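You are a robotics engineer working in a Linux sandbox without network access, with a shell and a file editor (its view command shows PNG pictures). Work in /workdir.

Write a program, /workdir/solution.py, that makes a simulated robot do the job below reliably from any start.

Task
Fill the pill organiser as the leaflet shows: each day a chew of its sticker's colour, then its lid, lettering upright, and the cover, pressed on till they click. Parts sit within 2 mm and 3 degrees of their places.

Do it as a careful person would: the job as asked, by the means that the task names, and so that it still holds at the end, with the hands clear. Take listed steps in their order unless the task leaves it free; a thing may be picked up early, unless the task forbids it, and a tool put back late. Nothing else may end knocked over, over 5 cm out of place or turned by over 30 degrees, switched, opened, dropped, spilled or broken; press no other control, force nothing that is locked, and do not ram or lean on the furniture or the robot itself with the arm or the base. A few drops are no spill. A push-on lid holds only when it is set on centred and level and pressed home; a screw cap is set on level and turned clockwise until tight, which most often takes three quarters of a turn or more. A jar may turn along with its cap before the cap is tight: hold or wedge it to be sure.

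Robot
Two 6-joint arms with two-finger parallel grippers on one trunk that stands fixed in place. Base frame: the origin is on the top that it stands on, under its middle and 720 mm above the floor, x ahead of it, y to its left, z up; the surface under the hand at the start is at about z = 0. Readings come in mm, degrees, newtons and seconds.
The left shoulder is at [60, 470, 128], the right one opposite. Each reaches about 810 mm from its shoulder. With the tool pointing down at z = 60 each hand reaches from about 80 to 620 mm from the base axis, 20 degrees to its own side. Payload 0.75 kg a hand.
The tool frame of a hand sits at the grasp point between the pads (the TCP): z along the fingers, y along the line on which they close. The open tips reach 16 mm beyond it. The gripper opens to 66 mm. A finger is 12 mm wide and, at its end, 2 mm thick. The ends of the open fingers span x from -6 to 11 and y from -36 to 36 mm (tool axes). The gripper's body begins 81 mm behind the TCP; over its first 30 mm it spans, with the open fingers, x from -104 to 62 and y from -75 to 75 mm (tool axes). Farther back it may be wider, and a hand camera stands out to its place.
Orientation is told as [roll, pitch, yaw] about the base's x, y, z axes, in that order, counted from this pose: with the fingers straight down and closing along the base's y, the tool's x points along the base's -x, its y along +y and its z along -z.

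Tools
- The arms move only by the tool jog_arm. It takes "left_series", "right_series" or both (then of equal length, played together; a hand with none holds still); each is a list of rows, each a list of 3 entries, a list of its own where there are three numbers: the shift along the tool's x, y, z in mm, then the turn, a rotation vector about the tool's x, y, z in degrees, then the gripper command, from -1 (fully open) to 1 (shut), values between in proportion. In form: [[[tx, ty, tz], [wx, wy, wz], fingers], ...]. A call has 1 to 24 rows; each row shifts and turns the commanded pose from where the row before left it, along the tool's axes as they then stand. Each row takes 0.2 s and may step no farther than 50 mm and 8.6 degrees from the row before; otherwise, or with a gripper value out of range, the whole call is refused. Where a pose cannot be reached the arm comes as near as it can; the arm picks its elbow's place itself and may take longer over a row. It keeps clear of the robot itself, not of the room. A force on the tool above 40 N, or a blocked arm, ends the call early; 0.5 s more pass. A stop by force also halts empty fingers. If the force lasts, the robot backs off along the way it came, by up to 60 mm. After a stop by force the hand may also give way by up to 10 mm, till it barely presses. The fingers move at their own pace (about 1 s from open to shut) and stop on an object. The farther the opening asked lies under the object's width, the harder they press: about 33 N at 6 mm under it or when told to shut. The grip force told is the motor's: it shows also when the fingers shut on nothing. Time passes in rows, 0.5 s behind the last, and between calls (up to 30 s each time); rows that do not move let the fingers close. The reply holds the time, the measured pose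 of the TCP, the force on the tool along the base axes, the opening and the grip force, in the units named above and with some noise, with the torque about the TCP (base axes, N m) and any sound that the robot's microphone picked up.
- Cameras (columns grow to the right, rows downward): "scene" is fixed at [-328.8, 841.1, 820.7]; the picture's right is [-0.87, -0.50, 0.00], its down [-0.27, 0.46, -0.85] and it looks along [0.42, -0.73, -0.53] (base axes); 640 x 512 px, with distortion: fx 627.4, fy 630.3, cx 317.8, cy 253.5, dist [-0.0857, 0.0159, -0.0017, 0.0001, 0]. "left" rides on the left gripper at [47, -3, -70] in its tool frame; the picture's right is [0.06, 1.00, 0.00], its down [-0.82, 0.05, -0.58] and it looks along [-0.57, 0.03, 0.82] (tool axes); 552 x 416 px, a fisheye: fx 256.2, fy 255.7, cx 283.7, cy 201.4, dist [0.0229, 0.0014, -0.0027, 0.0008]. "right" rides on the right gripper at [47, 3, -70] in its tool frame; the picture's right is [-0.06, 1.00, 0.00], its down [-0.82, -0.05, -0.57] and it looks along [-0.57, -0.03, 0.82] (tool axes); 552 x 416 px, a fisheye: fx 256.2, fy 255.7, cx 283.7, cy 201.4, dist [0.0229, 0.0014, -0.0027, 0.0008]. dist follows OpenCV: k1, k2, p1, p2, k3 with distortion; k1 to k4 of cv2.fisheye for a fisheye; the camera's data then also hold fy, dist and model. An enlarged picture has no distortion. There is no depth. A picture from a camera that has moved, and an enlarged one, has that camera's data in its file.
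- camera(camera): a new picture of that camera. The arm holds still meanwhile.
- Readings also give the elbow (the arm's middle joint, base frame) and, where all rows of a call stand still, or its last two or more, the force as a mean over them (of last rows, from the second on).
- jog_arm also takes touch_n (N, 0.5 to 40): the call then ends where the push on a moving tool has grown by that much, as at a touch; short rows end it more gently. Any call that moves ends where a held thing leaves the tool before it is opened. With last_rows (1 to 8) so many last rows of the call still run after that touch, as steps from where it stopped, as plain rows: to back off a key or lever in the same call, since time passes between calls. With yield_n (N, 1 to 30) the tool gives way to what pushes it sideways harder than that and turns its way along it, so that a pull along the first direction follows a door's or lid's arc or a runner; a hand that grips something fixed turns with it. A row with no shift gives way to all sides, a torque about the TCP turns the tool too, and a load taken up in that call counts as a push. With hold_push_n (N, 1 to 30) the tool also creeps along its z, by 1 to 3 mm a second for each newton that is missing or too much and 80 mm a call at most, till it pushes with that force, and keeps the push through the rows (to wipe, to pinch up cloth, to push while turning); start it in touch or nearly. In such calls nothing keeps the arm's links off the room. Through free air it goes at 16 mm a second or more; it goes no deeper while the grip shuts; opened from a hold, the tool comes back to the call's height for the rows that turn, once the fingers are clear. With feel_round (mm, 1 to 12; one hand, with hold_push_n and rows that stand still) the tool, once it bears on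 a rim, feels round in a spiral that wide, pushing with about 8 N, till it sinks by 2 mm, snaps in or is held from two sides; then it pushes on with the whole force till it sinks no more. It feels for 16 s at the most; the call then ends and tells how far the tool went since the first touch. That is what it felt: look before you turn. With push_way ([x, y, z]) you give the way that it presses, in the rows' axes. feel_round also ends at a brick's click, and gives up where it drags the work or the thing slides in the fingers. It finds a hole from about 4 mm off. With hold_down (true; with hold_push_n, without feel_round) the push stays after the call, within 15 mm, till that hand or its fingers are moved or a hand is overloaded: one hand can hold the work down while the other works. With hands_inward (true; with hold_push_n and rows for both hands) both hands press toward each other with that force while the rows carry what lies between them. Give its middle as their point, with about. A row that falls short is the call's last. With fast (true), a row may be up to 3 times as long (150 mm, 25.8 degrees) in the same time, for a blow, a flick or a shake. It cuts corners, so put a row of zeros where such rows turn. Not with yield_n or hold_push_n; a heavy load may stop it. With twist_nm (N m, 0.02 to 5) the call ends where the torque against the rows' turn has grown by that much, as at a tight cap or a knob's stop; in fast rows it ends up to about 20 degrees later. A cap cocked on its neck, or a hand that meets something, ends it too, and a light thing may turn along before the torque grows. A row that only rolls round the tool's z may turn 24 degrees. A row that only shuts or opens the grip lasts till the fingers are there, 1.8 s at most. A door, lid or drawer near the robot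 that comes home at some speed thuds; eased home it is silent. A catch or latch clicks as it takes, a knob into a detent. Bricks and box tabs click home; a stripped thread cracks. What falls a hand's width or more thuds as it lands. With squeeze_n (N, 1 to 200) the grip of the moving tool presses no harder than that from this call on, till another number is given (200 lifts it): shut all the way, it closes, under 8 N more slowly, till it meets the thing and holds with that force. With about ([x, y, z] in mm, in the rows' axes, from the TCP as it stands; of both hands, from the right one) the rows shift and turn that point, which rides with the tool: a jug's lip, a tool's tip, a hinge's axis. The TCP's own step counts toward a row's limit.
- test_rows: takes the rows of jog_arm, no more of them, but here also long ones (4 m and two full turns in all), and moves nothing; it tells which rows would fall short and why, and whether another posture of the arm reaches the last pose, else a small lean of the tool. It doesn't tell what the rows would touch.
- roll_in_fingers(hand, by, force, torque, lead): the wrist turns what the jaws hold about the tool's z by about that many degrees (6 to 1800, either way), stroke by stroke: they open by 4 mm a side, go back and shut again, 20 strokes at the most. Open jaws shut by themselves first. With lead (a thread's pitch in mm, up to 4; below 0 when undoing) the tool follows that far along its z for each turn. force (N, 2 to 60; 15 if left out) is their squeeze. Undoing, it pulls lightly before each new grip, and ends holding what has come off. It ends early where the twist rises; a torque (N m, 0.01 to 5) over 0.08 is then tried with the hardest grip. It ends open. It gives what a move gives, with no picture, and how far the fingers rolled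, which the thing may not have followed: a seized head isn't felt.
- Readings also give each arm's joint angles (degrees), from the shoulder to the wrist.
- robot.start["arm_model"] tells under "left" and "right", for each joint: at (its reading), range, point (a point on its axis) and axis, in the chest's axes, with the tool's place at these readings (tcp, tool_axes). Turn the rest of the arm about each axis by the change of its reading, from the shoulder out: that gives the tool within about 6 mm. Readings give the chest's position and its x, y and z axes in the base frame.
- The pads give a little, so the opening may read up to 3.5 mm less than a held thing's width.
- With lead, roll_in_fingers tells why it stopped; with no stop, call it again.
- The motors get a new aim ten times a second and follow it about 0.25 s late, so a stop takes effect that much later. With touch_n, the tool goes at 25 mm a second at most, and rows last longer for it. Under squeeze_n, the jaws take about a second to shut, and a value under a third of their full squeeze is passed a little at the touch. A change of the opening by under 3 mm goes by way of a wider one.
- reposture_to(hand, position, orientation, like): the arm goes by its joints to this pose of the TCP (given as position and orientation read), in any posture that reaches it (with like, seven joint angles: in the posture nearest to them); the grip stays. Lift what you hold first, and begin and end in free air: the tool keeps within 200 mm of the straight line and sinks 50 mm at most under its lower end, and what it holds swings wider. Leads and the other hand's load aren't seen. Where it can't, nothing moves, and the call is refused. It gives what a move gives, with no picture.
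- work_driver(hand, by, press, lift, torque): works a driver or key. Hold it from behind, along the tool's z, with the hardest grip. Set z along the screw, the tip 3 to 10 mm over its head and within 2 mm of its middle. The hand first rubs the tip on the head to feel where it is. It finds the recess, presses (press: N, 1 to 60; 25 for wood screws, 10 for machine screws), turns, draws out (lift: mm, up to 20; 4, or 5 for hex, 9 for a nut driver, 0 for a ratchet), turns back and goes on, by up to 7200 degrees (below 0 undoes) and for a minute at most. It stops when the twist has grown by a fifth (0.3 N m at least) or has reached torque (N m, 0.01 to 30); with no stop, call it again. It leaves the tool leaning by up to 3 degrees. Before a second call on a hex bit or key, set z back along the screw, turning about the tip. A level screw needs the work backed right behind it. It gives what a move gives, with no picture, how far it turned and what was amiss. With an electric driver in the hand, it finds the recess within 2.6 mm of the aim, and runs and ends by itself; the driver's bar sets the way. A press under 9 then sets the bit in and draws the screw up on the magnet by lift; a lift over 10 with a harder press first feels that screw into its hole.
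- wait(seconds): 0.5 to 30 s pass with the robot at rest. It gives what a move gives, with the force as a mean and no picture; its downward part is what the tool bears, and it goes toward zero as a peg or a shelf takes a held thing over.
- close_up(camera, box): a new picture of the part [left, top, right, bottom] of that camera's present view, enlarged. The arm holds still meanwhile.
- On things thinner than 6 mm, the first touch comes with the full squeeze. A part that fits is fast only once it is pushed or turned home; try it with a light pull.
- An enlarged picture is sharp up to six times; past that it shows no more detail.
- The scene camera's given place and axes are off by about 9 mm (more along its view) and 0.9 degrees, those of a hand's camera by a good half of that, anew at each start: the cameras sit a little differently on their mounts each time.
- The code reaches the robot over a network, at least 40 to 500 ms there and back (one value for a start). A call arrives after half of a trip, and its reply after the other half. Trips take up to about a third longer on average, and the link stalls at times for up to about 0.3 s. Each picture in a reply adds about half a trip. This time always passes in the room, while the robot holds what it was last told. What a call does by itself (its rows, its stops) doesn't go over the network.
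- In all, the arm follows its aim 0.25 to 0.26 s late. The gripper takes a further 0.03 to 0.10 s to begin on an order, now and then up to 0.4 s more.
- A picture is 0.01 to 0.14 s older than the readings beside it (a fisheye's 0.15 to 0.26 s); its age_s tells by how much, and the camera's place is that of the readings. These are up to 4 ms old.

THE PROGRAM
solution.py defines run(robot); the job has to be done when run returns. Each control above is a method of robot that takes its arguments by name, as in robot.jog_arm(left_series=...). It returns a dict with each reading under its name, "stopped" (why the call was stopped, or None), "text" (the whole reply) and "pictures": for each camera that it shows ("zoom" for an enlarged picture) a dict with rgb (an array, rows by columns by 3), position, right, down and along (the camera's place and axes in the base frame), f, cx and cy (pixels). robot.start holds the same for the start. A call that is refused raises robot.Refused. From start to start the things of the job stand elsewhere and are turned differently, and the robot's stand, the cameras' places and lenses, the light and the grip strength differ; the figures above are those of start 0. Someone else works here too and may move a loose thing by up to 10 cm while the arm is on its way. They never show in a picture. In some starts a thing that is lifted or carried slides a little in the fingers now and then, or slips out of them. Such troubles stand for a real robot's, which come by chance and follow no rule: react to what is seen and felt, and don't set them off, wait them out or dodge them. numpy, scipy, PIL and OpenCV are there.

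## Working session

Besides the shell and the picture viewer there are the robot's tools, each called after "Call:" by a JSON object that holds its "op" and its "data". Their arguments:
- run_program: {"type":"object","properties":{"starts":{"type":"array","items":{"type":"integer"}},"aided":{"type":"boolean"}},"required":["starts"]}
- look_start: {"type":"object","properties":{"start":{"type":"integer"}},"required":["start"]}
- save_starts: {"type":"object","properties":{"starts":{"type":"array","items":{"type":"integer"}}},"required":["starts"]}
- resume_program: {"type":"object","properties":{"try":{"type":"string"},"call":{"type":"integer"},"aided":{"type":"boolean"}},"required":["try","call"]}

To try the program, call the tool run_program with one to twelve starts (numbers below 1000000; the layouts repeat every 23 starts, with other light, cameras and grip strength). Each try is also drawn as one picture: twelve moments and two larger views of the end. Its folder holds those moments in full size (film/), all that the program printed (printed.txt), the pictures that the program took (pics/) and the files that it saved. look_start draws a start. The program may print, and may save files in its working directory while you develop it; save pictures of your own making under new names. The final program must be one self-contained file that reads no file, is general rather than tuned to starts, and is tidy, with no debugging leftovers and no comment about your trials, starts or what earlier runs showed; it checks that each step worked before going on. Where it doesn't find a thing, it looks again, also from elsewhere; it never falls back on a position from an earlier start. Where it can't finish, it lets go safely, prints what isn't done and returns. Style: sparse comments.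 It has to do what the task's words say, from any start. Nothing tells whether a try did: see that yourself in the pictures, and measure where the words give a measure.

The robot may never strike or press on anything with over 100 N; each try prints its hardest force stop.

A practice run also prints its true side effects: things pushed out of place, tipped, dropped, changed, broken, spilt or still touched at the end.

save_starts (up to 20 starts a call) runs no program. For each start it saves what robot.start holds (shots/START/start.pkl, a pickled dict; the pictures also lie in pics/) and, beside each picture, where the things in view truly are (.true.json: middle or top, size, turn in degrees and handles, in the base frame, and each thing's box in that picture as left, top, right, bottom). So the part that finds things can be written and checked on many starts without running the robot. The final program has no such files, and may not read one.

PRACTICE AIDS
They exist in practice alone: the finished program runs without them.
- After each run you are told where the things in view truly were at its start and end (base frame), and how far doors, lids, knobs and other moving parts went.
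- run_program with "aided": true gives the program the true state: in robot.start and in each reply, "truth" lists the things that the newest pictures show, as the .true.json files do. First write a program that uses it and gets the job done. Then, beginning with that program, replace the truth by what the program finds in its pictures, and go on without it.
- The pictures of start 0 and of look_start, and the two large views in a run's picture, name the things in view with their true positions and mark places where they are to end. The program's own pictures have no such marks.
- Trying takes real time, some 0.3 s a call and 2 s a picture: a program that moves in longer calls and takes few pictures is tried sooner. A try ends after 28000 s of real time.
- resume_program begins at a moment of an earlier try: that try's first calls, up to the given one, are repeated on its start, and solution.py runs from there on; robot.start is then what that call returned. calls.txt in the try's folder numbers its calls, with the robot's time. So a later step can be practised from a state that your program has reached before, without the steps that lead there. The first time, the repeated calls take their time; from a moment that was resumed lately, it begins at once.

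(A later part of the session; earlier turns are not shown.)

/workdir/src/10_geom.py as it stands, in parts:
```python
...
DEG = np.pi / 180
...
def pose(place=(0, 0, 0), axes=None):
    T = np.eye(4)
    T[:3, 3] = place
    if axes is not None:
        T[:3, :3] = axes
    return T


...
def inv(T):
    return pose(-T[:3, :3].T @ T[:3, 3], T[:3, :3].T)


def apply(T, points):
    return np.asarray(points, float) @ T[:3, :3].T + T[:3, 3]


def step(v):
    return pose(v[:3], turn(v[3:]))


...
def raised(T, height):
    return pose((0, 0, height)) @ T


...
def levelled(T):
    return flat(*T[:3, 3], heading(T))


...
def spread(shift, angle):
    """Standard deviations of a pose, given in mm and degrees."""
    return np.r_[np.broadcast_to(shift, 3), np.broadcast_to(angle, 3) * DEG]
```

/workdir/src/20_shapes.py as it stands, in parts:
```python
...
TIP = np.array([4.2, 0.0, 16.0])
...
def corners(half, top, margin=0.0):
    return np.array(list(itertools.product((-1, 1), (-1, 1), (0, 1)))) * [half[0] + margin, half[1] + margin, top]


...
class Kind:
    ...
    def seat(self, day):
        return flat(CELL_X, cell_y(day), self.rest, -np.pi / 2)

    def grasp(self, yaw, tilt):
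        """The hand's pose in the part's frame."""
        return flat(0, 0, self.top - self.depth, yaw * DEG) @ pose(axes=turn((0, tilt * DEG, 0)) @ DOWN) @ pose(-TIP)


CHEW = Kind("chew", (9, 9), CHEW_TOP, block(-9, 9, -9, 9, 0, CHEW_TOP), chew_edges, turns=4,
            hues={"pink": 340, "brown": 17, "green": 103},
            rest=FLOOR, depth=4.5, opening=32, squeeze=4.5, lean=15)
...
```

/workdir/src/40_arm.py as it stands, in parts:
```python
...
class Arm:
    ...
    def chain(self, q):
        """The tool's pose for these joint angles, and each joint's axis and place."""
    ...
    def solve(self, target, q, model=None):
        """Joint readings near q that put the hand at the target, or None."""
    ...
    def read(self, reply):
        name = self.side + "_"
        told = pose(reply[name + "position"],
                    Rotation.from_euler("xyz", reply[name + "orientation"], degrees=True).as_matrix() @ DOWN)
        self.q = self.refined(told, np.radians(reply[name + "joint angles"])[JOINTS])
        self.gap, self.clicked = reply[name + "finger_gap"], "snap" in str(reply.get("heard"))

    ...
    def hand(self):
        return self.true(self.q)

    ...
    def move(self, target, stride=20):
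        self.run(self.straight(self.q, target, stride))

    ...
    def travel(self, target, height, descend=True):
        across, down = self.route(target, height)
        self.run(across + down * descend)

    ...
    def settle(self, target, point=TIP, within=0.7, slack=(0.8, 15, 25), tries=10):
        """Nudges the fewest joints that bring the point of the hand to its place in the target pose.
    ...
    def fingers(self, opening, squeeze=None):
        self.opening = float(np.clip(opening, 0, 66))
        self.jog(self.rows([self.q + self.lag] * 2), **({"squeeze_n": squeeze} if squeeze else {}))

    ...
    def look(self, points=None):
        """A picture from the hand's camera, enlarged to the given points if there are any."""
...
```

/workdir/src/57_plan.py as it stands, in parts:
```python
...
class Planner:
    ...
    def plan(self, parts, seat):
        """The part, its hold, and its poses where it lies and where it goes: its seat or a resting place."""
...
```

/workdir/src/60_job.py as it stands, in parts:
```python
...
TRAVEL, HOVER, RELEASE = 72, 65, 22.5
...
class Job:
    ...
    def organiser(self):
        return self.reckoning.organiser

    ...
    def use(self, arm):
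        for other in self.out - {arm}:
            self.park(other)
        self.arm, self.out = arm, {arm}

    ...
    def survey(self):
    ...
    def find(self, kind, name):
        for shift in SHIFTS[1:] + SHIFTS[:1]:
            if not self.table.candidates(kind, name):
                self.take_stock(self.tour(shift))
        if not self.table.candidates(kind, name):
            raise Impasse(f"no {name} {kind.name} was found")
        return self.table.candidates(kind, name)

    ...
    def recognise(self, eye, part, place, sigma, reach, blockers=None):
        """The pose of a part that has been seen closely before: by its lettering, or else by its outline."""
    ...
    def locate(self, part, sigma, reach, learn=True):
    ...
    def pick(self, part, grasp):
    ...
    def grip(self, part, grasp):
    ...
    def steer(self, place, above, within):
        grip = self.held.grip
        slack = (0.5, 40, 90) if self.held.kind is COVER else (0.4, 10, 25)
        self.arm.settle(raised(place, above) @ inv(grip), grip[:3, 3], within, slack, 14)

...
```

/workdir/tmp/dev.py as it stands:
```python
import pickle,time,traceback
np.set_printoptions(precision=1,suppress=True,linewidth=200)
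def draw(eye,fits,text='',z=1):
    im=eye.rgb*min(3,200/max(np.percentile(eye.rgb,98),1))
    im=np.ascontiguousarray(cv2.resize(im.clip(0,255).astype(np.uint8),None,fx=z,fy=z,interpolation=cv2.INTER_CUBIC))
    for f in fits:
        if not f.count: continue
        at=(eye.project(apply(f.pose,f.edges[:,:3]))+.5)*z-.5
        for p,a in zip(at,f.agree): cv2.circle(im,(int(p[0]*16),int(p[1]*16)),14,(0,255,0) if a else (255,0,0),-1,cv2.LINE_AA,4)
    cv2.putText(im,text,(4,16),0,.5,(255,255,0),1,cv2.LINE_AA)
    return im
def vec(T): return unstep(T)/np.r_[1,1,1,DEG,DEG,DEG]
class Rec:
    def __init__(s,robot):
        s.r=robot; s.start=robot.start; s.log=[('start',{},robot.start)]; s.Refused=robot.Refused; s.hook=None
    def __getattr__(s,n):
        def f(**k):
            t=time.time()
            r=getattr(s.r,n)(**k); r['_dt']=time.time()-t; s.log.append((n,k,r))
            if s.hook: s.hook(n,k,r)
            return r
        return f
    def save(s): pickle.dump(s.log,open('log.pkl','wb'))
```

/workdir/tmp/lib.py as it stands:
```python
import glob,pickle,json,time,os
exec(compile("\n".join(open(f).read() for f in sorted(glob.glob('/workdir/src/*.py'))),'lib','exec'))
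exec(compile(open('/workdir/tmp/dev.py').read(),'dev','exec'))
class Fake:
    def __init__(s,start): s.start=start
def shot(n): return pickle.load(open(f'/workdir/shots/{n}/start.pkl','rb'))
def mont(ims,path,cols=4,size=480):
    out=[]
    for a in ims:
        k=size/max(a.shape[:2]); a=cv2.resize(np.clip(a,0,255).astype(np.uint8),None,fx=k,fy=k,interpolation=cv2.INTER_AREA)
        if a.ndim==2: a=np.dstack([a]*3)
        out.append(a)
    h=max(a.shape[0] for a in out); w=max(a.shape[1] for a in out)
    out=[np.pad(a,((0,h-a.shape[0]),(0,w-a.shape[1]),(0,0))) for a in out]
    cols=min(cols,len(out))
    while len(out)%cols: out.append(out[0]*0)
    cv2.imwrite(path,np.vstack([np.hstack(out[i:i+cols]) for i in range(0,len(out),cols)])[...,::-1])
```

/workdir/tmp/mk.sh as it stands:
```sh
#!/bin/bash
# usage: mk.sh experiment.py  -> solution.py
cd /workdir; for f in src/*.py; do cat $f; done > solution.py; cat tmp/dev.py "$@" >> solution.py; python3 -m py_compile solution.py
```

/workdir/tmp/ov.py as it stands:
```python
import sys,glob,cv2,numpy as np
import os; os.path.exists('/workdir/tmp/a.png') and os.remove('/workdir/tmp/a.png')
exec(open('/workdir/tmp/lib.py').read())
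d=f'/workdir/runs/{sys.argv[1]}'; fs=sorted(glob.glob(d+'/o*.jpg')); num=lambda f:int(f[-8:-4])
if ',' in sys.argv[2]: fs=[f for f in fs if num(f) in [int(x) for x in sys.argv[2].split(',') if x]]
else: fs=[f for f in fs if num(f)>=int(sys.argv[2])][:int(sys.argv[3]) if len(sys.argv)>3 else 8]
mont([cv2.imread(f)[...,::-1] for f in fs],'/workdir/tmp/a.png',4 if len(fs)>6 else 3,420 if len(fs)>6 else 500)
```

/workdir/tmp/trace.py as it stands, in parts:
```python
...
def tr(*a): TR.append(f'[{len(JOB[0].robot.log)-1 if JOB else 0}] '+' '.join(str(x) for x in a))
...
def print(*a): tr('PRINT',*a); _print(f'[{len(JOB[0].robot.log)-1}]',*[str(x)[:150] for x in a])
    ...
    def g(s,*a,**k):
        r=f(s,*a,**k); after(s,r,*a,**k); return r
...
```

```bash
cd /workdir && grep -v "org True" runs/021_start12/trace.txt | grep -E "SEEN|grip|fingers|settle|on seat" | cut -c1-150 | tr -s ' ' | sed 's/ chew//; s/elbow.*//' | sed -n 3,75p; python3 tmp/ov.py 021_start0 72,83,91,
```

```text
[56] fingers 0.0 gap 17.7 moved [-0.3 0.2 -0.2 -0.1 -0.1 -0.3] 
[56] grip pink 17.7 [-0.1 0. 0.7 0. 0.2 0. ]
[59] on seat [ 0.8 -0.7 30.4 0.1 0.5 0.1]
[61] on seat [-0.6 -0.6 7.6 -0.1 0.3 0.2]
[65] settle 0.62
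[66] fingers 21.0 gap 20.5 moved [ 0.2 -0.2 -0. 0.1 0. 0. ] 
[68] SEEN pink 0 [ 0.3 2.4 0.2 -0.1 0.4 0.2] truth [-0. 2. 16.] yaw 0 tilt 0
[69] fingers 22.0 gap 21.4 moved [ 0.4 0.7 -1.3 -0.2 0.3 -0. ] 
[71] SEEN pink 0 [ 0.6 2.5 0.1 -0.1 -0.1 -0. ] truth [-0. 2. 16.] yaw 0 tilt 0
[72] settle 0.68
[76] settle 1.69
[77] fingers 0.0 gap 17.7 moved [ 0.2 -0.2 -0.5 0. 0.1 -0. ] 
[77] grip pink 17.7 [-0.5 0. 0.3 0. -0.1 0. ]
[79] on seat [-0.6 0. 4.5 -0.2 0.2 -0.5]
[84] settle 0.53
[85] fingers 21.0 gap 20.8 moved [-0.2 0.2 -0.1 -0.1 -0.1 -0. ] 
[87] SEEN pink 0 [-0.6 0.1 0. -0.1 0.2 -0. ] truth [-1. 1. 16.] yaw 0 tilt 0
[95] settle 1.21
[106] settle 0.86
[108] fingers 0.0 gap 17.7 moved [-0.1 0. -0. -0. -0. -0. ] 
[108] grip brown 17.7 [ 0.1 0. -0.1 0. -0.8 0. ]
[111] on seat [ 1.7 1.8 33.5 0.1 -0.7 -0.2]
[113] on seat [-0.2 1.2 5.4 0.1 -0.6 -0. ]
[119] settle 0.66
[120] fingers 21.0 gap 20.8 moved [ 0.1 -0.1 0.2 0. 0. 0. ] 
[122] SEEN brown 1 [ 1.8 -0.5 -0.2 0. 0.5 0.1] truth [ 2. -1. 16.] yaw 1 tilt 0
[123] fingers 22.0 gap 21.7 moved [-0.8 0.8 -5.1 -0.3 -0.4 -0. ] 
[125] SEEN brown 1 [ 2.2 -0.4 -0.3 0.3 0.1 -0. ] truth [ 2. -1. 16.] yaw 1 tilt 0
[127] settle 0.43
[131] settle 0.72
[132] fingers 0.0 gap 17.7 moved [ 0.5 -0.3 -0.2 0.1 0.1 -0. ] 
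[132] grip brown 17.7 [ 0.2 0. -1.1 0. 0.5 0. ]
[134] on seat [ 0.5 1.2 1.7 0.7 0.3 -0.5]
[135] settle 0.62
[136] fingers 21.0 gap 20.8 moved [ 0. 0.1 0. -0. -0. -0. ] 
[138] SEEN brown 1 [-2.3 0.4 -0.2 -0. 0.4 0.1] truth [-2. 0. 16.] yaw 1 tilt 0
[139] fingers 22.0 gap 21.7 moved [-1.2 -0.1 -5.1 -0.2 -0.2 -0.1] 
[141] SEEN brown 1 [-2.1 0.5 -0.3 0.1 0.4 0.2] truth [-2. 0. 16.] yaw 1 tilt 0
[142] settle 0.47
[146] settle 0.55
[147] fingers 0.0 gap 17.7 moved [-0.2 -0. -0.5 -0. -0. -0.2] 
[147] grip brown 17.7 [ 0.1 0. -0.9 0. 0.4 0. ]
[149] on seat [ 0.6 -0.9 4. -0.2 -0.6 -0.2]
[156] settle 0.65
[157] fingers 21.0 gap 20.8 moved [ 0.5 -0.2 -0.2 0.1 0.1 0. ] 
[159] SEEN brown 1 [-0.6 -0.2 -0.3 0.1 0.4 0.1] truth [-1. 0. 16.] yaw 1 tilt 0
[169] settle 1.25
[175] settle 0.69
[177] fingers 0.0 gap 17.7 moved [-0.3 -0.4 -0.2 0.1 -0.1 -0.2] 
[177] grip pink 17.7 [-0.7 0. 0.2 0. 0.4 0. ]
[180] on seat [-0.2 -0.4 31.3 -0.1 1.4 0.2]
[182] on seat [-0.2 1.8 3.4 -0.1 0.3 0.6]
[185] settle 0.27
[186] fingers 21.0 gap 20.5 moved [-0. 0.1 -0. -0. -0. -0. ] 
[188] SEEN pink 2 [-1.6 -0.4 0.4 0. -0.8 3.9] truth [-2. -0. 16.] yaw 4 tilt 0
[189] fingers 22.0 gap 21.7 moved [-1.3 0. -4. -0. -0.2 0. ] 
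[191] SEEN pink 2 [-1.4 -0.3 0.3 0.1 -0.5 3.5] truth [-2. -0. 16.] yaw 4 tilt 0
[198] settle 0.47
[202] settle 1.3
[203] fingers 0.0 gap 17.4 moved [-0.5 0.3 -0.4 -0.1 -0.1 -0. ] 
[203] grip pink 17.4 [-0.3 0. -3. 0. 0.1 0. ]
[205] on seat [ 0.5 -1.1 2.1 0.7 -0.3 0.8]
[208] settle 0.64
[209] fingers 20.7 gap 20.5 moved [-0.1 0. -0.1 -0. -0. 0. ] 
[211] SEEN pink 2 [-0.1 0.2 0.7 0.1 -0.8 0.7] truth [-0. -0. 16.] yaw 0 tilt 0
[221] settle 0.6
[225] settle 0.56
[227] fingers 0.0 gap 17.7 moved [-0. 0.2 -0.1 -0. 0. -0.1] 
[227] grip green 17.7 [-0.3 0. 0.3 0. -0.2 0. ]
[229] on seat [-0.9 -3.8 33.6 0.1 0.5 0.5]
[231] on seat [ 1.9 2.9 5.1 0.3 -0. -0.1]
[238] settle 0.28
[239] fingers 21.0 gap 20.5 moved [ 0.2 0.7 0. -0.2 -0. -0. ] 
```

View /workdir/tmp/a.png

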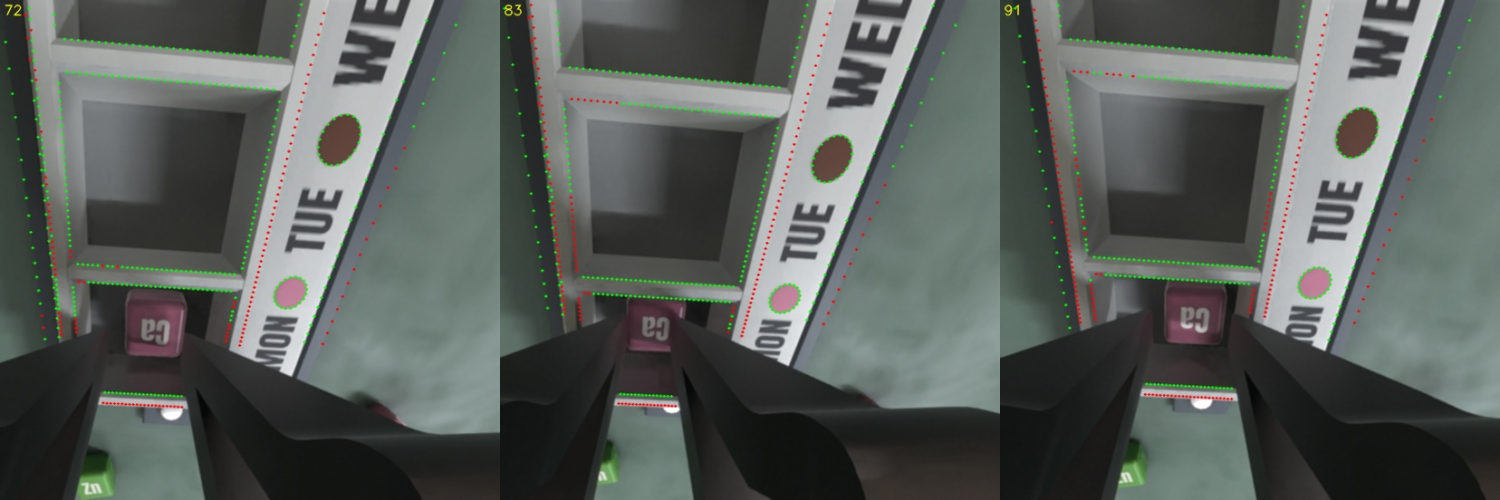

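```bash
cd /workdir && awk -F'[][]' '$2>=125 && $2<=159 || $2>=238 && $2<=262' runs/021_start12/trace.txt | grep -E "org|letter|SEEN|grip|on seat|settle|fingers 2[01]" | cut -c1-110 | tr -s ' '; python3 tmp/ov.py 021_start12 125,134,138,
```

```text
[125] org True 0.87 412 [-0.3 1.1 0.2 -0.1 -0. 0.2]
[125] letter 0.99 [ 2.2 -0.5 -0.3 0.3 0.1 -0. ]
[125] SEEN brown chew 1 [ 2.2 -0.4 -0.3 0.3 0.1 -0. ] truth [ 2. -1. 16.] yaw 1 tilt 0
[127] settle 0.43
[131] settle 0.72
[132] grip brown chew 17.7 [ 0.2 0. -1.1 0. 0.5 0. ]
[134] letter 0.99 [-0. 0.1 -0.1 0.4 -0.1 -0.3]
[134] org True 0.85 380 [ 0. 0.2 0.3 -0.1 0.1 0. ]
[134] on seat [ 0.5 1.2 1.7 0.7 0.3 -0.5]
[135] settle 0.62
[136] fingers 21.0 gap 20.8 moved [ 0. 0.1 0. -0. -0. -0. ] elbow 51
[138] org True 0.94 417 [-0.2 0.9 0. 0. -0.2 0.1]
[138] letter 0.97 [-2.2 0.4 -0.2 -0. 0.4 0.1]
[138] SEEN brown chew 1 [-2.3 0.4 -0.2 -0. 0.4 0.1] truth [-2. 0. 16.] yaw 1 tilt 0
[141] org True 0.92 451 [ 0. 1.1 0.3 -0.1 -0.1 0.2]
[141] letter 0.97 [-2. 0.4 -0.3 0.1 0.4 0.2]
[141] SEEN brown chew 1 [-2.1 0.5 -0.3 0.1 0.4 0.2] truth [-2. 0. 16.] yaw 1 tilt 0
[142] settle 0.47
[146] settle 0.55
[147] grip brown chew 17.7 [ 0.1 0. -0.9 0. 0.4 0. ]
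[149] letter 0.98 [ 0.5 0.1 0.3 -0. -0.7 -0.3]
[149] org True 0.87 397 [-0. 0.3 0.4 -0.1 0.1 0.1]
[149] on seat [ 0.6 -0.9 4. -0.2 -0.6 -0.2]
[156] settle 0.65
[157] fingers 21.0 gap 20.8 moved [ 0.5 -0.2 -0.2 0.1 0.1 0. ] elbow 49
[159] org True 0.93 407 [-0.7 1.2 0.1 -0. -0.1 0. ]
[159] letter 0.97 [-0.5 -0.2 -0.3 0.1 0.4 0.1]
[159] SEEN brown chew 1 [-0.6 -0.2 -0.3 0.1 0.4 0.1] truth [-1. 0. 16.] yaw 1 tilt 0
[238] settle 0.28
[239] fingers 21.0 gap 20.5 moved [ 0.2 0.7 0. -0.2 -0. -0. ] elbow 87
[241] org True 0.79 380 [-0.8 0.1 0.3 0.1 0.1 -0. ]
[241] letter 0.98 [-1.5 0.9 -0.4 0.3 0.7 -2. ]
[241] SEEN green chew 3 [-1.6 1. -0.4 0.3 0.7 -2. ] truth [-2. 1. 16.] yaw -2 tilt 0
[244] org True 0.81 397 [-0.8 0. 0.1 0.2 0.3 -0. ]
[244] letter 0.93 [-1.5 1. 0.1 -0. -0.2 -2.6]
[244] SEEN green chew 3 [-1.4 1. 0.1 -0. -0.2 -2.6] truth [-2. 1. 16.] yaw -2 tilt 0
[246] settle 0.49
[248] settle 0.49
[249] grip green chew 17.7 [-0.4 0. -1.3 0. -0.3 0. ]
[251] letter 0.96 [ 0.5 -0.1 -0.8 0.7 0.7 -0.1]
[251] org True 0.80 359 [-0. -0. -0.2 0. 0.3 0. ]
[251] on seat [-1. 1.3 2.1 0.8 0.7 -0.3]
[253] settle 0.35
[254] fingers 21.0 gap 20.8 moved [ 0.6 0.7 -0.2 -0.2 0.2 0.3] elbow 87
[256] org True 0.87 395 [-0.6 0. 0.2 0.1 0.1 -0.1]
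[256] letter 0.98 [-5. 1. -0.4 0.2 0.8 1.4]
[256] SEEN green chew 3 [-5.2 1. -0.4 0.2 0.8 1.4] truth [-5. 1. 16.] yaw 1 tilt 0
[259] org True 0.80 398 [-0.5 0.2 -0. 0.2 0.3 -0. ]
[259] letter 0.95 [-5. 1. 0.2 0.1 0. 1. ]
[259] SEEN green chew 3 [-5. 1. 0.2 0.1 0. 1. ] truth [-5. 1. 16.] yaw 1 tilt 0
[262] settle 0.56
```

View /workdir/tmp/a.png

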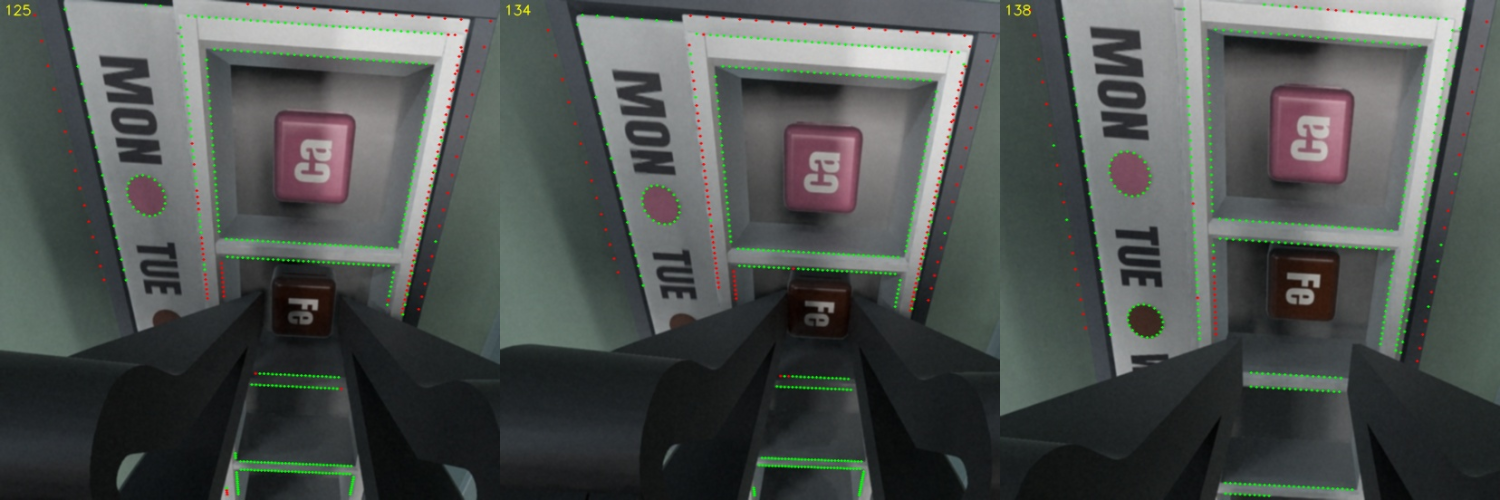

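```bash
cd /workdir && cat > tmp/e9.py <<'E'
def _run(robot):
    job=Job(robot); job.survey(); rng=np.random.default_rng(0); out=[]
    part,(arm,yaw,tilt),part.place,goal=job.planner.plan(job.find(CHEW,'pink')+job.find(CHEW,'green'),job.organiser@CHEW.seat(3))
    job.use(arm); arm.opening=32; grasp=CHEW.grasp(0,0); arm.travel(part.place@grasp,TRAVEL,descend=False); job.pick(part,grasp); job.table.parts.append(part); arm.fingers(32)
    def see(place,sig):
        eye=arm.look(apply(place,corners(CHEW.half,CHEW.top,16))); return job.recognise(eye,part,place,sig,7)
    for rep in range(2):
      for depth in (3,4.5,6.5):
        for drop in (0,1.5,3,5):
            CHEW.depth=depth; grasp=CHEW.grasp(0,0); job.table.parts.append(part)
            arm.move(part.place@grasp); arm.settle(part.place@grasp,tries=5); job.locate(part,spread((1.5,1.5,.4),(.3,.3,2)),4,False); P=part.place
            job.grip(part,grasp); arm.move(raised(arm.hand,7)); job.steer(P,drop,1.0)
            A=see(arm.hand@part.grip,spread(.4,.7)); h=arm.hand; arm.fingers(arm.gap+3.3)
            B=see(P,spread((3,3,.2),(.4,.4,4))); d=vec(inv(levelled(A))@B); g=vec(grasp@inv(h)@A); m=vec(pose(-TIP)@inv(h)@arm.hand@pose(TIP))
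            tr('REL',depth,drop,'h',round(A[2,3]-P[2,3],1),'pitch',vec(inv(P)@A)[3:5],'grip',g[[0,2]],'shift',d[[0,1,5]],'hand',m[:3])
            arm.fingers(32); part.place=levelled(B)
E
tmp/mk.sh tmp/trace.py tmp/e9.py
```

```text
(no output)
```

Call:
{"op": "run_program", "data": {"starts": [0,12]}}

```text
start 0: the program ran to its end; ended at 521 s after 390 calls; force stops 0; side effects: none; picture: runs/022_start0/film.png
truly, at the start (base frame, mm): calcium chew middle [345.0, 181.0, 7.0], turned -69.0 degrees; iron chew middle [140.0, 135.0, 7.0], turned -126.0 degrees; calcium chew middle [183.0, -38.0, 7.0], turned -140.0 degrees; zinc chew middle [352.0, 103.0, 7.0], turned -167.0 degrees; iron chew middle [348.0, 287.0, 7.0], turned -123.0 degrees; calcium chew middle [226.0, 66.0, 7.0], turned 55.0 degrees; zinc chew middle [80.0, -60.0, 7.0], turned -177.0 degrees; monday lid middle [256.0, -294.0, 8.0], turned 91.0 degrees; tuesday lid middle [434.0, -341.0, 8.0], turned -75.0 degrees; wednesday lid middle [562.0, -345.0, 8.0], turned 71.0 degrees; thursday lid middle [157.0, -145.0, 8.0], turned 151.0 degrees; friday lid middle [350.0, -343.0, 8.0], turned 74.0 degrees; saturday lid middle [256.0, -513.0, 8.0], turned 51.0 degrees; sunday lid middle [232.0, -186.0, 8.0], turned -5.0 degrees; organiser cover middle [452.0, -57.0, 13.0], turned -78.0 degrees; pill organiser middle [318.0, -90.0, 20.0], turned -90.0 degrees
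truly, at the end (base frame, mm): calcium chew middle [345.0, 181.0, 7.0], turned -69.0 degrees; iron chew middle [140.0, 135.0, 7.0], turned -126.0 degrees; calcium chew middle [183.0, -38.0, 7.0], turned -140.0 degrees; zinc chew middle [352.0, 103.0, 7.0], turned -167.0 degrees; iron chew middle [348.0, 287.0, 7.0], turned -123.0 degrees; calcium chew middle [229.0, 70.0, 7.0], turned 56.0 degrees; zinc chew middle [80.0, -60.0, 7.0], turned -177.0 degrees; monday lid middle [256.0, -294.0, 8.0], turned 91.0 degrees; wednesday lid middle [562.0, -345.0, 8.0], turned 71.0 degrees; thursday lid middle [157.0, -145.0, 8.0], turned 151.0 degrees; friday lid middle [350.0, -343.0, 8.0], turned 74.0 degrees; saturday lid middle [256.0, -513.0, 8.0], turned 51.0 degrees; sunday lid middle [232.0, -186.0, 8.0], turned -5.0 degrees; organiser cover middle [452.0, -57.0, 13.0], turned -78.0 degrees; pill organiser middle [318.0, -90.0, 20.0], turned -90.0 degrees; price ticket middle [230.0, 392.0, 29.0], turned -90.0 degrees
 left 15 calls 391 clock 520.6 real 655

start 12: the program ran to its end; ended at 446 s after 358 calls; force stops 0; side effects: none; picture: runs/022_start12/film.png
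truly, at the start (base frame, mm): calcium chew middle [485.0, -35.0, 7.0], turned -35.0 degrees; iron chew middle [231.0, -191.0, 7.0], turned -112.0 degrees; calcium chew middle [479.0, 150.0, 7.0], turned 156.0 degrees; zinc chew middle [259.0, 152.0, 7.0], turned 116.0 degrees; iron chew middle [392.0, 125.0, 7.0], turned 86.0 degrees; calcium chew middle [186.0, 159.0, 7.0], turned -52.0 degrees; zinc chew middle [178.0, -117.0, 7.0], turned -145.0 degrees; monday lid middle [354.0, -439.0, 8.0], turned 15.0 degrees; tuesday lid middle [193.0, -461.0, 8.0], turned -69.0 degrees; wednesday lid middle [48.0, -275.0, 8.0], turned -40.0 degrees; thursday lid middle [195.0, -369.0, 8.0], turned 37.0 degrees; friday lid middle [411.0, -392.0, 8.0], turned -1.0 degrees; saturday lid middle [395.0, -305.0, 8.0], turned -14.0 degrees; sunday lid middle [164.0, -258.0, 8.0], turned -28.0 degrees; organiser cover middle [424.0, -82.0, 13.0], turned -90.0 degrees; pill organiser middle [318.0, -90.0, 20.0], turned -90.0 degrees
truly, at the end (base frame, mm): calcium chew middle [485.0, -35.0, 7.0], turned -35.0 degrees; iron chew middle [231.0, -191.0, 7.0], turned -112.0 degrees; calcium chew middle [479.0, 150.0, 7.0], turned 156.0 degrees; zinc chew middle [259.0, 152.0, 7.0], turned 116.0 degrees; iron chew middle [392.0, 125.0, 7.0], turned 86.0 degrees; calcium chew middle [186.0, 159.0, 7.0], turned -52.0 degrees; zinc chew middle [176.0, -115.0, 7.0], turned -155.0 degrees; tuesday lid middle [193.0, -461.0, 8.0], turned -69.0 degrees; wednesday lid middle [48.0, -275.0, 8.0], turned -40.0 degrees; thursday lid middle [195.0, -369.0, 8.0], turned 37.0 degrees; friday lid middle [411.0, -392.0, 8.0], turned -1.0 degrees; saturday lid middle [395.0, -305.0, 8.0],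 turned -14.0 degrees; sunday lid middle [164.0, -258.0, 8.0], turned -28.0 degrees; organiser cover middle [424.0, -82.0, 13.0], turned -90.0 degrees; pill organiser middle [318.0, -90.0, 20.0], turned -90.0 degrees; price ticket middle [230.0, 392.0, 29.0], turned -90.0 degrees
 left 15 calls 359 clock 445.6 real 593
```

```bash
cd /workdir && grep -h REL runs/022_start*/trace.txt | cut -d' ' -f3- | sort -s -k1,1n -k2,2n | tr -s ' '
```

```text
3 0 h 0.2 pitch [-1.3 0.2] grip [-0. -0.3] shift [ 0. 0.2 -0.1] hand [ 0.1 0.1 -0. ]
3 0 h 0.6 pitch [-0.9 -0.6] grip [0.6 1.2] shift [-0.1 0.1 -0. ] hand [ 0.1 0.1 -0. ]
3 0 h -0.0 pitch [0.6 0.4] grip [-0.2 -1.1] shift [ 0.1 -0.1 -0.2] hand [-0.9 0.6 0.3]
3 0 h 0.6 pitch [0.3 0.4] grip [0. 0.] shift [-0.2 -0.1 -0.2] hand [ 0.9 1. -0.3]
3 1.5 h 2.6 pitch [-0.9 0.1] grip [ 0.1 -0.9] shift [-0.1 0.9 -0.1] hand [ 0.1 0.1 -0.2]
3 1.5 h 0.0 pitch [-0.8 0. ] grip [-0.2 -0.3] shift [ 0.2 0. -0. ] hand [-0.9 -0.6 -0.9]
3 1.5 h 2.6 pitch [0.4 0.3] grip [ 0. -0.3] shift [ 0.5 -0.8 -1.3] hand [-0. 0. 0.]
3 1.5 h 0.3 pitch [0.8 0.4] grip [-0.4 0.1] shift [ 0. -0.2 -0.2] hand [-0.1 0. -0.2]
3 3 h 4.5 pitch [-0.3 -0.4] grip [ 1. -0.7] shift [ 0.8 -0.8 1.7] hand [0.1 0.1 0.1]
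3 3 h 3.3 pitch [-0.6 -0.5] grip [-0.4 1.5] shift [0. 0.1 1.3] hand [0.1 0.1 0. ]
3 3 h 3.0 pitch [0.4 0.2] grip [ 0.7 -0.1] shift [ 0.1 0.3 -0.1] hand [-0.1 0.2 -0.1]
3 3 h 2.6 pitch [0.2 0.2] grip [-0.6 -0.4] shift [1.8 1.6 0.9] hand [-0.5 0.9 -0.4]
3 5 h 6.3 pitch [-0.7 -0. ] grip [-0.1 -1.2] shift [0.5 1.1 0. ] hand [-0.3 0.8 0.3]
3 5 h 5.7 pitch [-0.2 -0.3] grip [-0.6 -0.9] shift [-0.2 0.5 -0. ] hand [0.2 1.2 0.1]
3 5 h 6.2 pitch [ 0.4 -0.1] grip [0.2 0.5] shift [-0. -0.2 -0.1] hand [ 0.2 0.2 -0.2]
3 5 h 5.5 pitch [ 0.9 -0. ] grip [-0.1 -0.4] shift [-0.1 0. -2.4] hand [-0.1 0.2 0.1]
4.5 0 h 0.9 pitch [-0.9 -0.4] grip [-0.2 -0.1] shift [ 0. -0.1 0.5] hand [0. 0. 0.]
4.5 0 h -0.2 pitch [ 0.1 -0.3] grip [0.5 0.6] shift [ 0.1 -0.3 -0. ] hand [-0.3 -0.9 -0.1]
4.5 0 h -0.0 pitch [0.4 0.3] grip [1.3 0.4] shift [-0.2 -0.1 -0.2] hand [0. 0. 0.]
4.5 0 h 0.5 pitch [-0.4 0. ] grip [-0.2 -0.6] shift [ 0.1 -0. -0.2] hand [ 0.3 -0.3 0.1]
4.5 1.5 h 1.3 pitch [-0.7 -0.3] grip [0.1 0. ] shift [ 0.4 -0.2 0.3] hand [ 0. -0. -0.1]
4.5 1.5 h 3.0 pitch [-0.4 -0.4] grip [-0.4 -0.5] shift [0. 0. 1.4] hand [-0. 0.1 -0. ]
4.5 1.5 h 2.7 pitch [0.4 0.1] grip [-0.2 -1.2] shift [ 0.1 0. -0.3] hand [-1.3 0.9 -0.1]
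4.5 1.5 h 3.0 pitch [ 0.2 -0.1] grip [-0.8 -0.5] shift [-0.2 0. -2.7] hand [-0. 0.1 -0.1]
4.5 3 h 5.0 pitch [-0.6 -0.2] grip [0. 0.9] shift [-0. 0.5 -0.1] hand [ 0.1 0.1 -0.1]
4.5 3 h 3.7 pitch [-0.5 -0.3] grip [0. 0.1] shift [ 0.1 0.9 -0.6] hand [-0. 1. 0.3]
4.5 3 h 2.9 pitch [0.1 0.2] grip [ 0.6 -0.7] shift [ 0.1 -1. 0. ] hand [-0.2 0.2 -0.1]
4.5 3 h 2.3 pitch [0.1 0.6] grip [0.8 0.6] shift [ 1.3 0. -0. ] hand [-0.1 0.2 -0.1]
4.5 5 h 6.9 pitch [-0.4 -0.2] grip [-0.2 0.8] shift [0.1 0.1 0.9] hand [-0. 0.2 -0.4]
4.5 5 h 5.0 pitch [ 0. -0.3] grip [0.6 0.1] shift [ 0. -0.3 -0. ] hand [-0. 0.1 0.2]
4.5 5 h 6.4 pitch [ 0.4 -0. ] grip [ 0.7 -0.5] shift [-0. 0.8 -0.3] hand [ 0.2 0.6 -0.3]
4.5 5 h 5.5 pitch [ 0.9 -0. ] grip [ 0.3 -0.6] shift [ 0.7 -0.6 -0.1] hand [-0.1 0. 0. ]
6.5 0 h 0.1 pitch [-0.6 -0.1] grip [-0.3 -0.4] shift [-0.1 0.1 -0. ] hand [ 0.1 0.1 -0.1]
6.5 0 h 0.2 pitch [-0.7 0.2] grip [-0.6 -0.9] shift [0. 0.2 0.1] hand [-0. 0.1 -0. ]
6.5 0 h 0.5 pitch [0.5 0. ] grip [-0.4 -0.6] shift [-0.3 -0.1 -0.5] hand [-0.8 -0.9 -0.1]
6.5 0 h 0.8 pitch [-0.3 0.5] grip [-0.3 0.5] shift [ 0. -0.2 0.1] hand [ 0.9 0.8 -0.2]
6.5 1.5 h 2.8 pitch [ 0.1 -0.1] grip [-0.8 -0.3] shift [-0.9 0.4 -0.2] hand [ 0. -0.4 0. ]
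6.5 1.5 h 2.1 pitch [-0. -0.1] grip [0.4 0.9] shift [-0.3 -0.2 -0.1] hand [0.4 0.1 0.8]
6.5 1.5 h -0.2 pitch [0.6 0.4] grip [0.7 0.5] shift [-0.1 -0.1 -0.1] hand [0. 0. 0.]
6.5 1.5 h 1.7 pitch [0.2 0.2] grip [ 0.1 -0.1] shift [ 0.1 -0. -0.2] hand [-0.3 0.2 -0.1]
6.5 3 h 3.8 pitch [-1.2 -0.3] grip [-0.8 3.7] shift [-0. -0.2 -0.1] hand [ 1.3 0.3 -0.1]
6.5 3 h 2.1 pitch [-0.2 -0.1] grip [0.5 0.2] shift [-0.1 -0.5 -0.9] hand [ 0.2 0.2 -0.3]
6.5 3 h 3.3 pitch [0.4 0. ] grip [ 0. -0.2] shift [-0. 0.9 -0.2] hand [-0.9 0.5 0.1]
6.5 3 h 3.2 pitch [0.2 0.2] grip [1.1 0.9] shift [-0.2 -0.4 -0.2] hand [-0.6 0.9 -0.9]
6.5 5 h 6.2 pitch [-0.3 -0. ] grip [-0.1 -0.5] shift [-0. 0.1 2.1] hand [0.1 0.1 0. ]
6.5 5 h 7.0 pitch [-0.3 -0. ] grip [-0.1 -1.6] shift [2.9 2. 0.1] hand [-0.1 -0.1 -0.3]
6.5 5 h 4.8 pitch [0.7 0.1] grip [0.2 0.1] shift [-3.3 -0.2 -0.3] hand [ 0.1 -0.1 -0. ]
6.5 5 h 4.5 pitch [ 0.4 -0. ] grip [0.5 0.1] shift [-1.1 0.5 0.1] hand [-0.6 -0.4 0. ]
```

```bash
cd /workdir && grep -B9 "REL 6.5 3 h 3.8" runs/022_start*/trace.txt | cut -d- -f2- | cut -c1-130| tr -s ' '; grep -h "letter" runs/022_start*/trace.txt | awk 'NR%2==1' | sed 's/[][]/ /g' | awk '{d=sqrt($4^2+$5^2+$6^2); if(d>0.6)print}'
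```

```text
[195] fingers 32.0 gap 31.5 moved [ 0.1 0.1 -0.1 -0. 0. -0. ] elbow 48
[197] settle 0.35
[198] measure pink chew 0.90 113 [ 0.1 -0.2 0.1 0. 0. -0.1]
[199] fingers 0.0 gap 17.5 moved [-1. -0. 3.3 -0.2 -0.2 0. ] elbow 50
[199] grip pink chew 17.5 [-0.9 0. 3.7 0. 0.2 0. ]
[203] settle 0.8
[204] letter 1.00 [ 0.1 -0. 0. -0.2 0. -0.1]
[205] fingers 20.8 gap 20.6 moved [ 1.3 0.3 -0.1 -0.1 0.3 0.1] elbow 47
[206] letter 1.00 [-0. -1. -0. -0. -0. -0.4]
1.2 -0.3] grip [-0.8 3.7] shift [-0. -0.2 -0.1] hand [ 1.3 0.3 -0.1]
 97    letter 1.00   0.7  0.   0.  -0.2 -0.3 -0.3 
 231    letter 1.00   1.3 -0.1  0.6 -0.2 -0.5 -0.3 
 259    letter 1.00   0.5 -0.   0.7 -0.8 -0.4 -0.2 
 328    letter 1.00   0.7 -0.   0.1 -0.1 -0.2 -0.1 
```

```bash
cd /workdir && cat > tmp/t26.py <<'E'
exec(open('/workdir/tmp/lib.py').read()); import sys
L=pickle.load(open(f'/workdir/runs/{sys.argv[1]}/log.pkl','rb')); side=sys.argv[2]; a,b=int(sys.argv[3]),int(sys.argv[4])
arm=Arm(Fake(L[0][2]),side); np.set_printoptions(precision=2)
cmd=None; qp=None
for i,(n,k,r) in enumerate(L[:b+1]):
    if side+'_position' not in r: continue
    arm.read(r)
    if cmd is None or r.get('stopped'): cmd=arm.chain(arm.q)[0]
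    elif n=='jog_arm' and side+'_series' in k:
        for t,w,g in k[side+'_series']: cmd=cmd@step(np.r_[t,np.radians(w)])
    qc=arm.solve(cmd,arm.q,lambda q:arm.chain(q)[0])
    if i>=a: print(i,n[:3],len(k.get(side+'_series',[])),r['clock'],'dq',(arm.q-qp)/DEG,'cmd-q',(qc-arm.q)/DEG,'z',r[side+'_position'][2])
    qp=arm.q
E
grep -l "REL 6.5 3 h 3.8" runs/022*/trace.txt; python3 tmp/t26.py 022_start0 right 193 207
```

```text
runs/022_start0/trace.txt
193 jog 2 272.2 dq [ 0.    0.   -0.    0.02  0.1  -0.  ] cmd-q [ 0.01 -1.38  1.24  0.79 -0.71 -0.12] z 23.6
195 jog 2 274.1 dq [ 0.    0.02 -0.06  0.    0.04  0.  ] cmd-q [ 0.01 -1.41  1.3   0.79 -0.75 -0.12] z 23.7
196 jog 4 275.4 dq [ 0.33  0.06  0.47 -0.82 -0.94  0.47] cmd-q [ 0.1  -0.86  1.34  0.97 -0.77  0.13] z 20.7
197 jog 5 277.1 dq [-0.01  0.06 -0.01  0.36  0.08  0.53] cmd-q [ 0.16 -1.35  1.27  0.7  -0.76 -0.21] z 20.1
199 jog 2 279.3 dq [-0.   -0.07  0.77 -0.25 -0.84  0.06] cmd-q [ 0.16 -1.28  0.5   0.95  0.08 -0.27] z 16.8
200 jog 4 280.7 dq [ 0.04 -0.01 -1.29  0.01  2.12  0.01] cmd-q [ 0.08 -2.79  0.78  0.93 -0.63 -0.27] z 23.6
201 jog 5 282.3 dq [-0.01  0.49 -1.11 -0.04  0.1  -0.33] cmd-q [ 0.07 -1.25  1.17  0.95 -0.8  -0.16] z 24.4
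202 jog 5 284.0 dq [-0.02  0.52  0.36 -0.01 -0.14  0.32] cmd-q [ 0.06 -1.35  0.84  1.05 -0.42 -0.16] z 17.5
203 jog 5 285.6 dq [ 0.01  0.08 -0.77  0.05  0.87 -0.02] cmd-q [ 0.02 -1.66  1.26  1.03 -1.06 -0.42] z 20.7
205 jog 2 286.8 dq [ 0.02 -0.   -0.    0.27 -0.16  0.08] cmd-q [-0.   -1.65  1.26  0.76 -0.89 -0.5 ] z 20.7
207 jog 2 288.2 dq [-0.    0.05  0.12 -0.18 -0.44 -0.17] cmd-q [ 0.   -1.7   1.15  0.94 -0.46 -0.32] z 19.6
```

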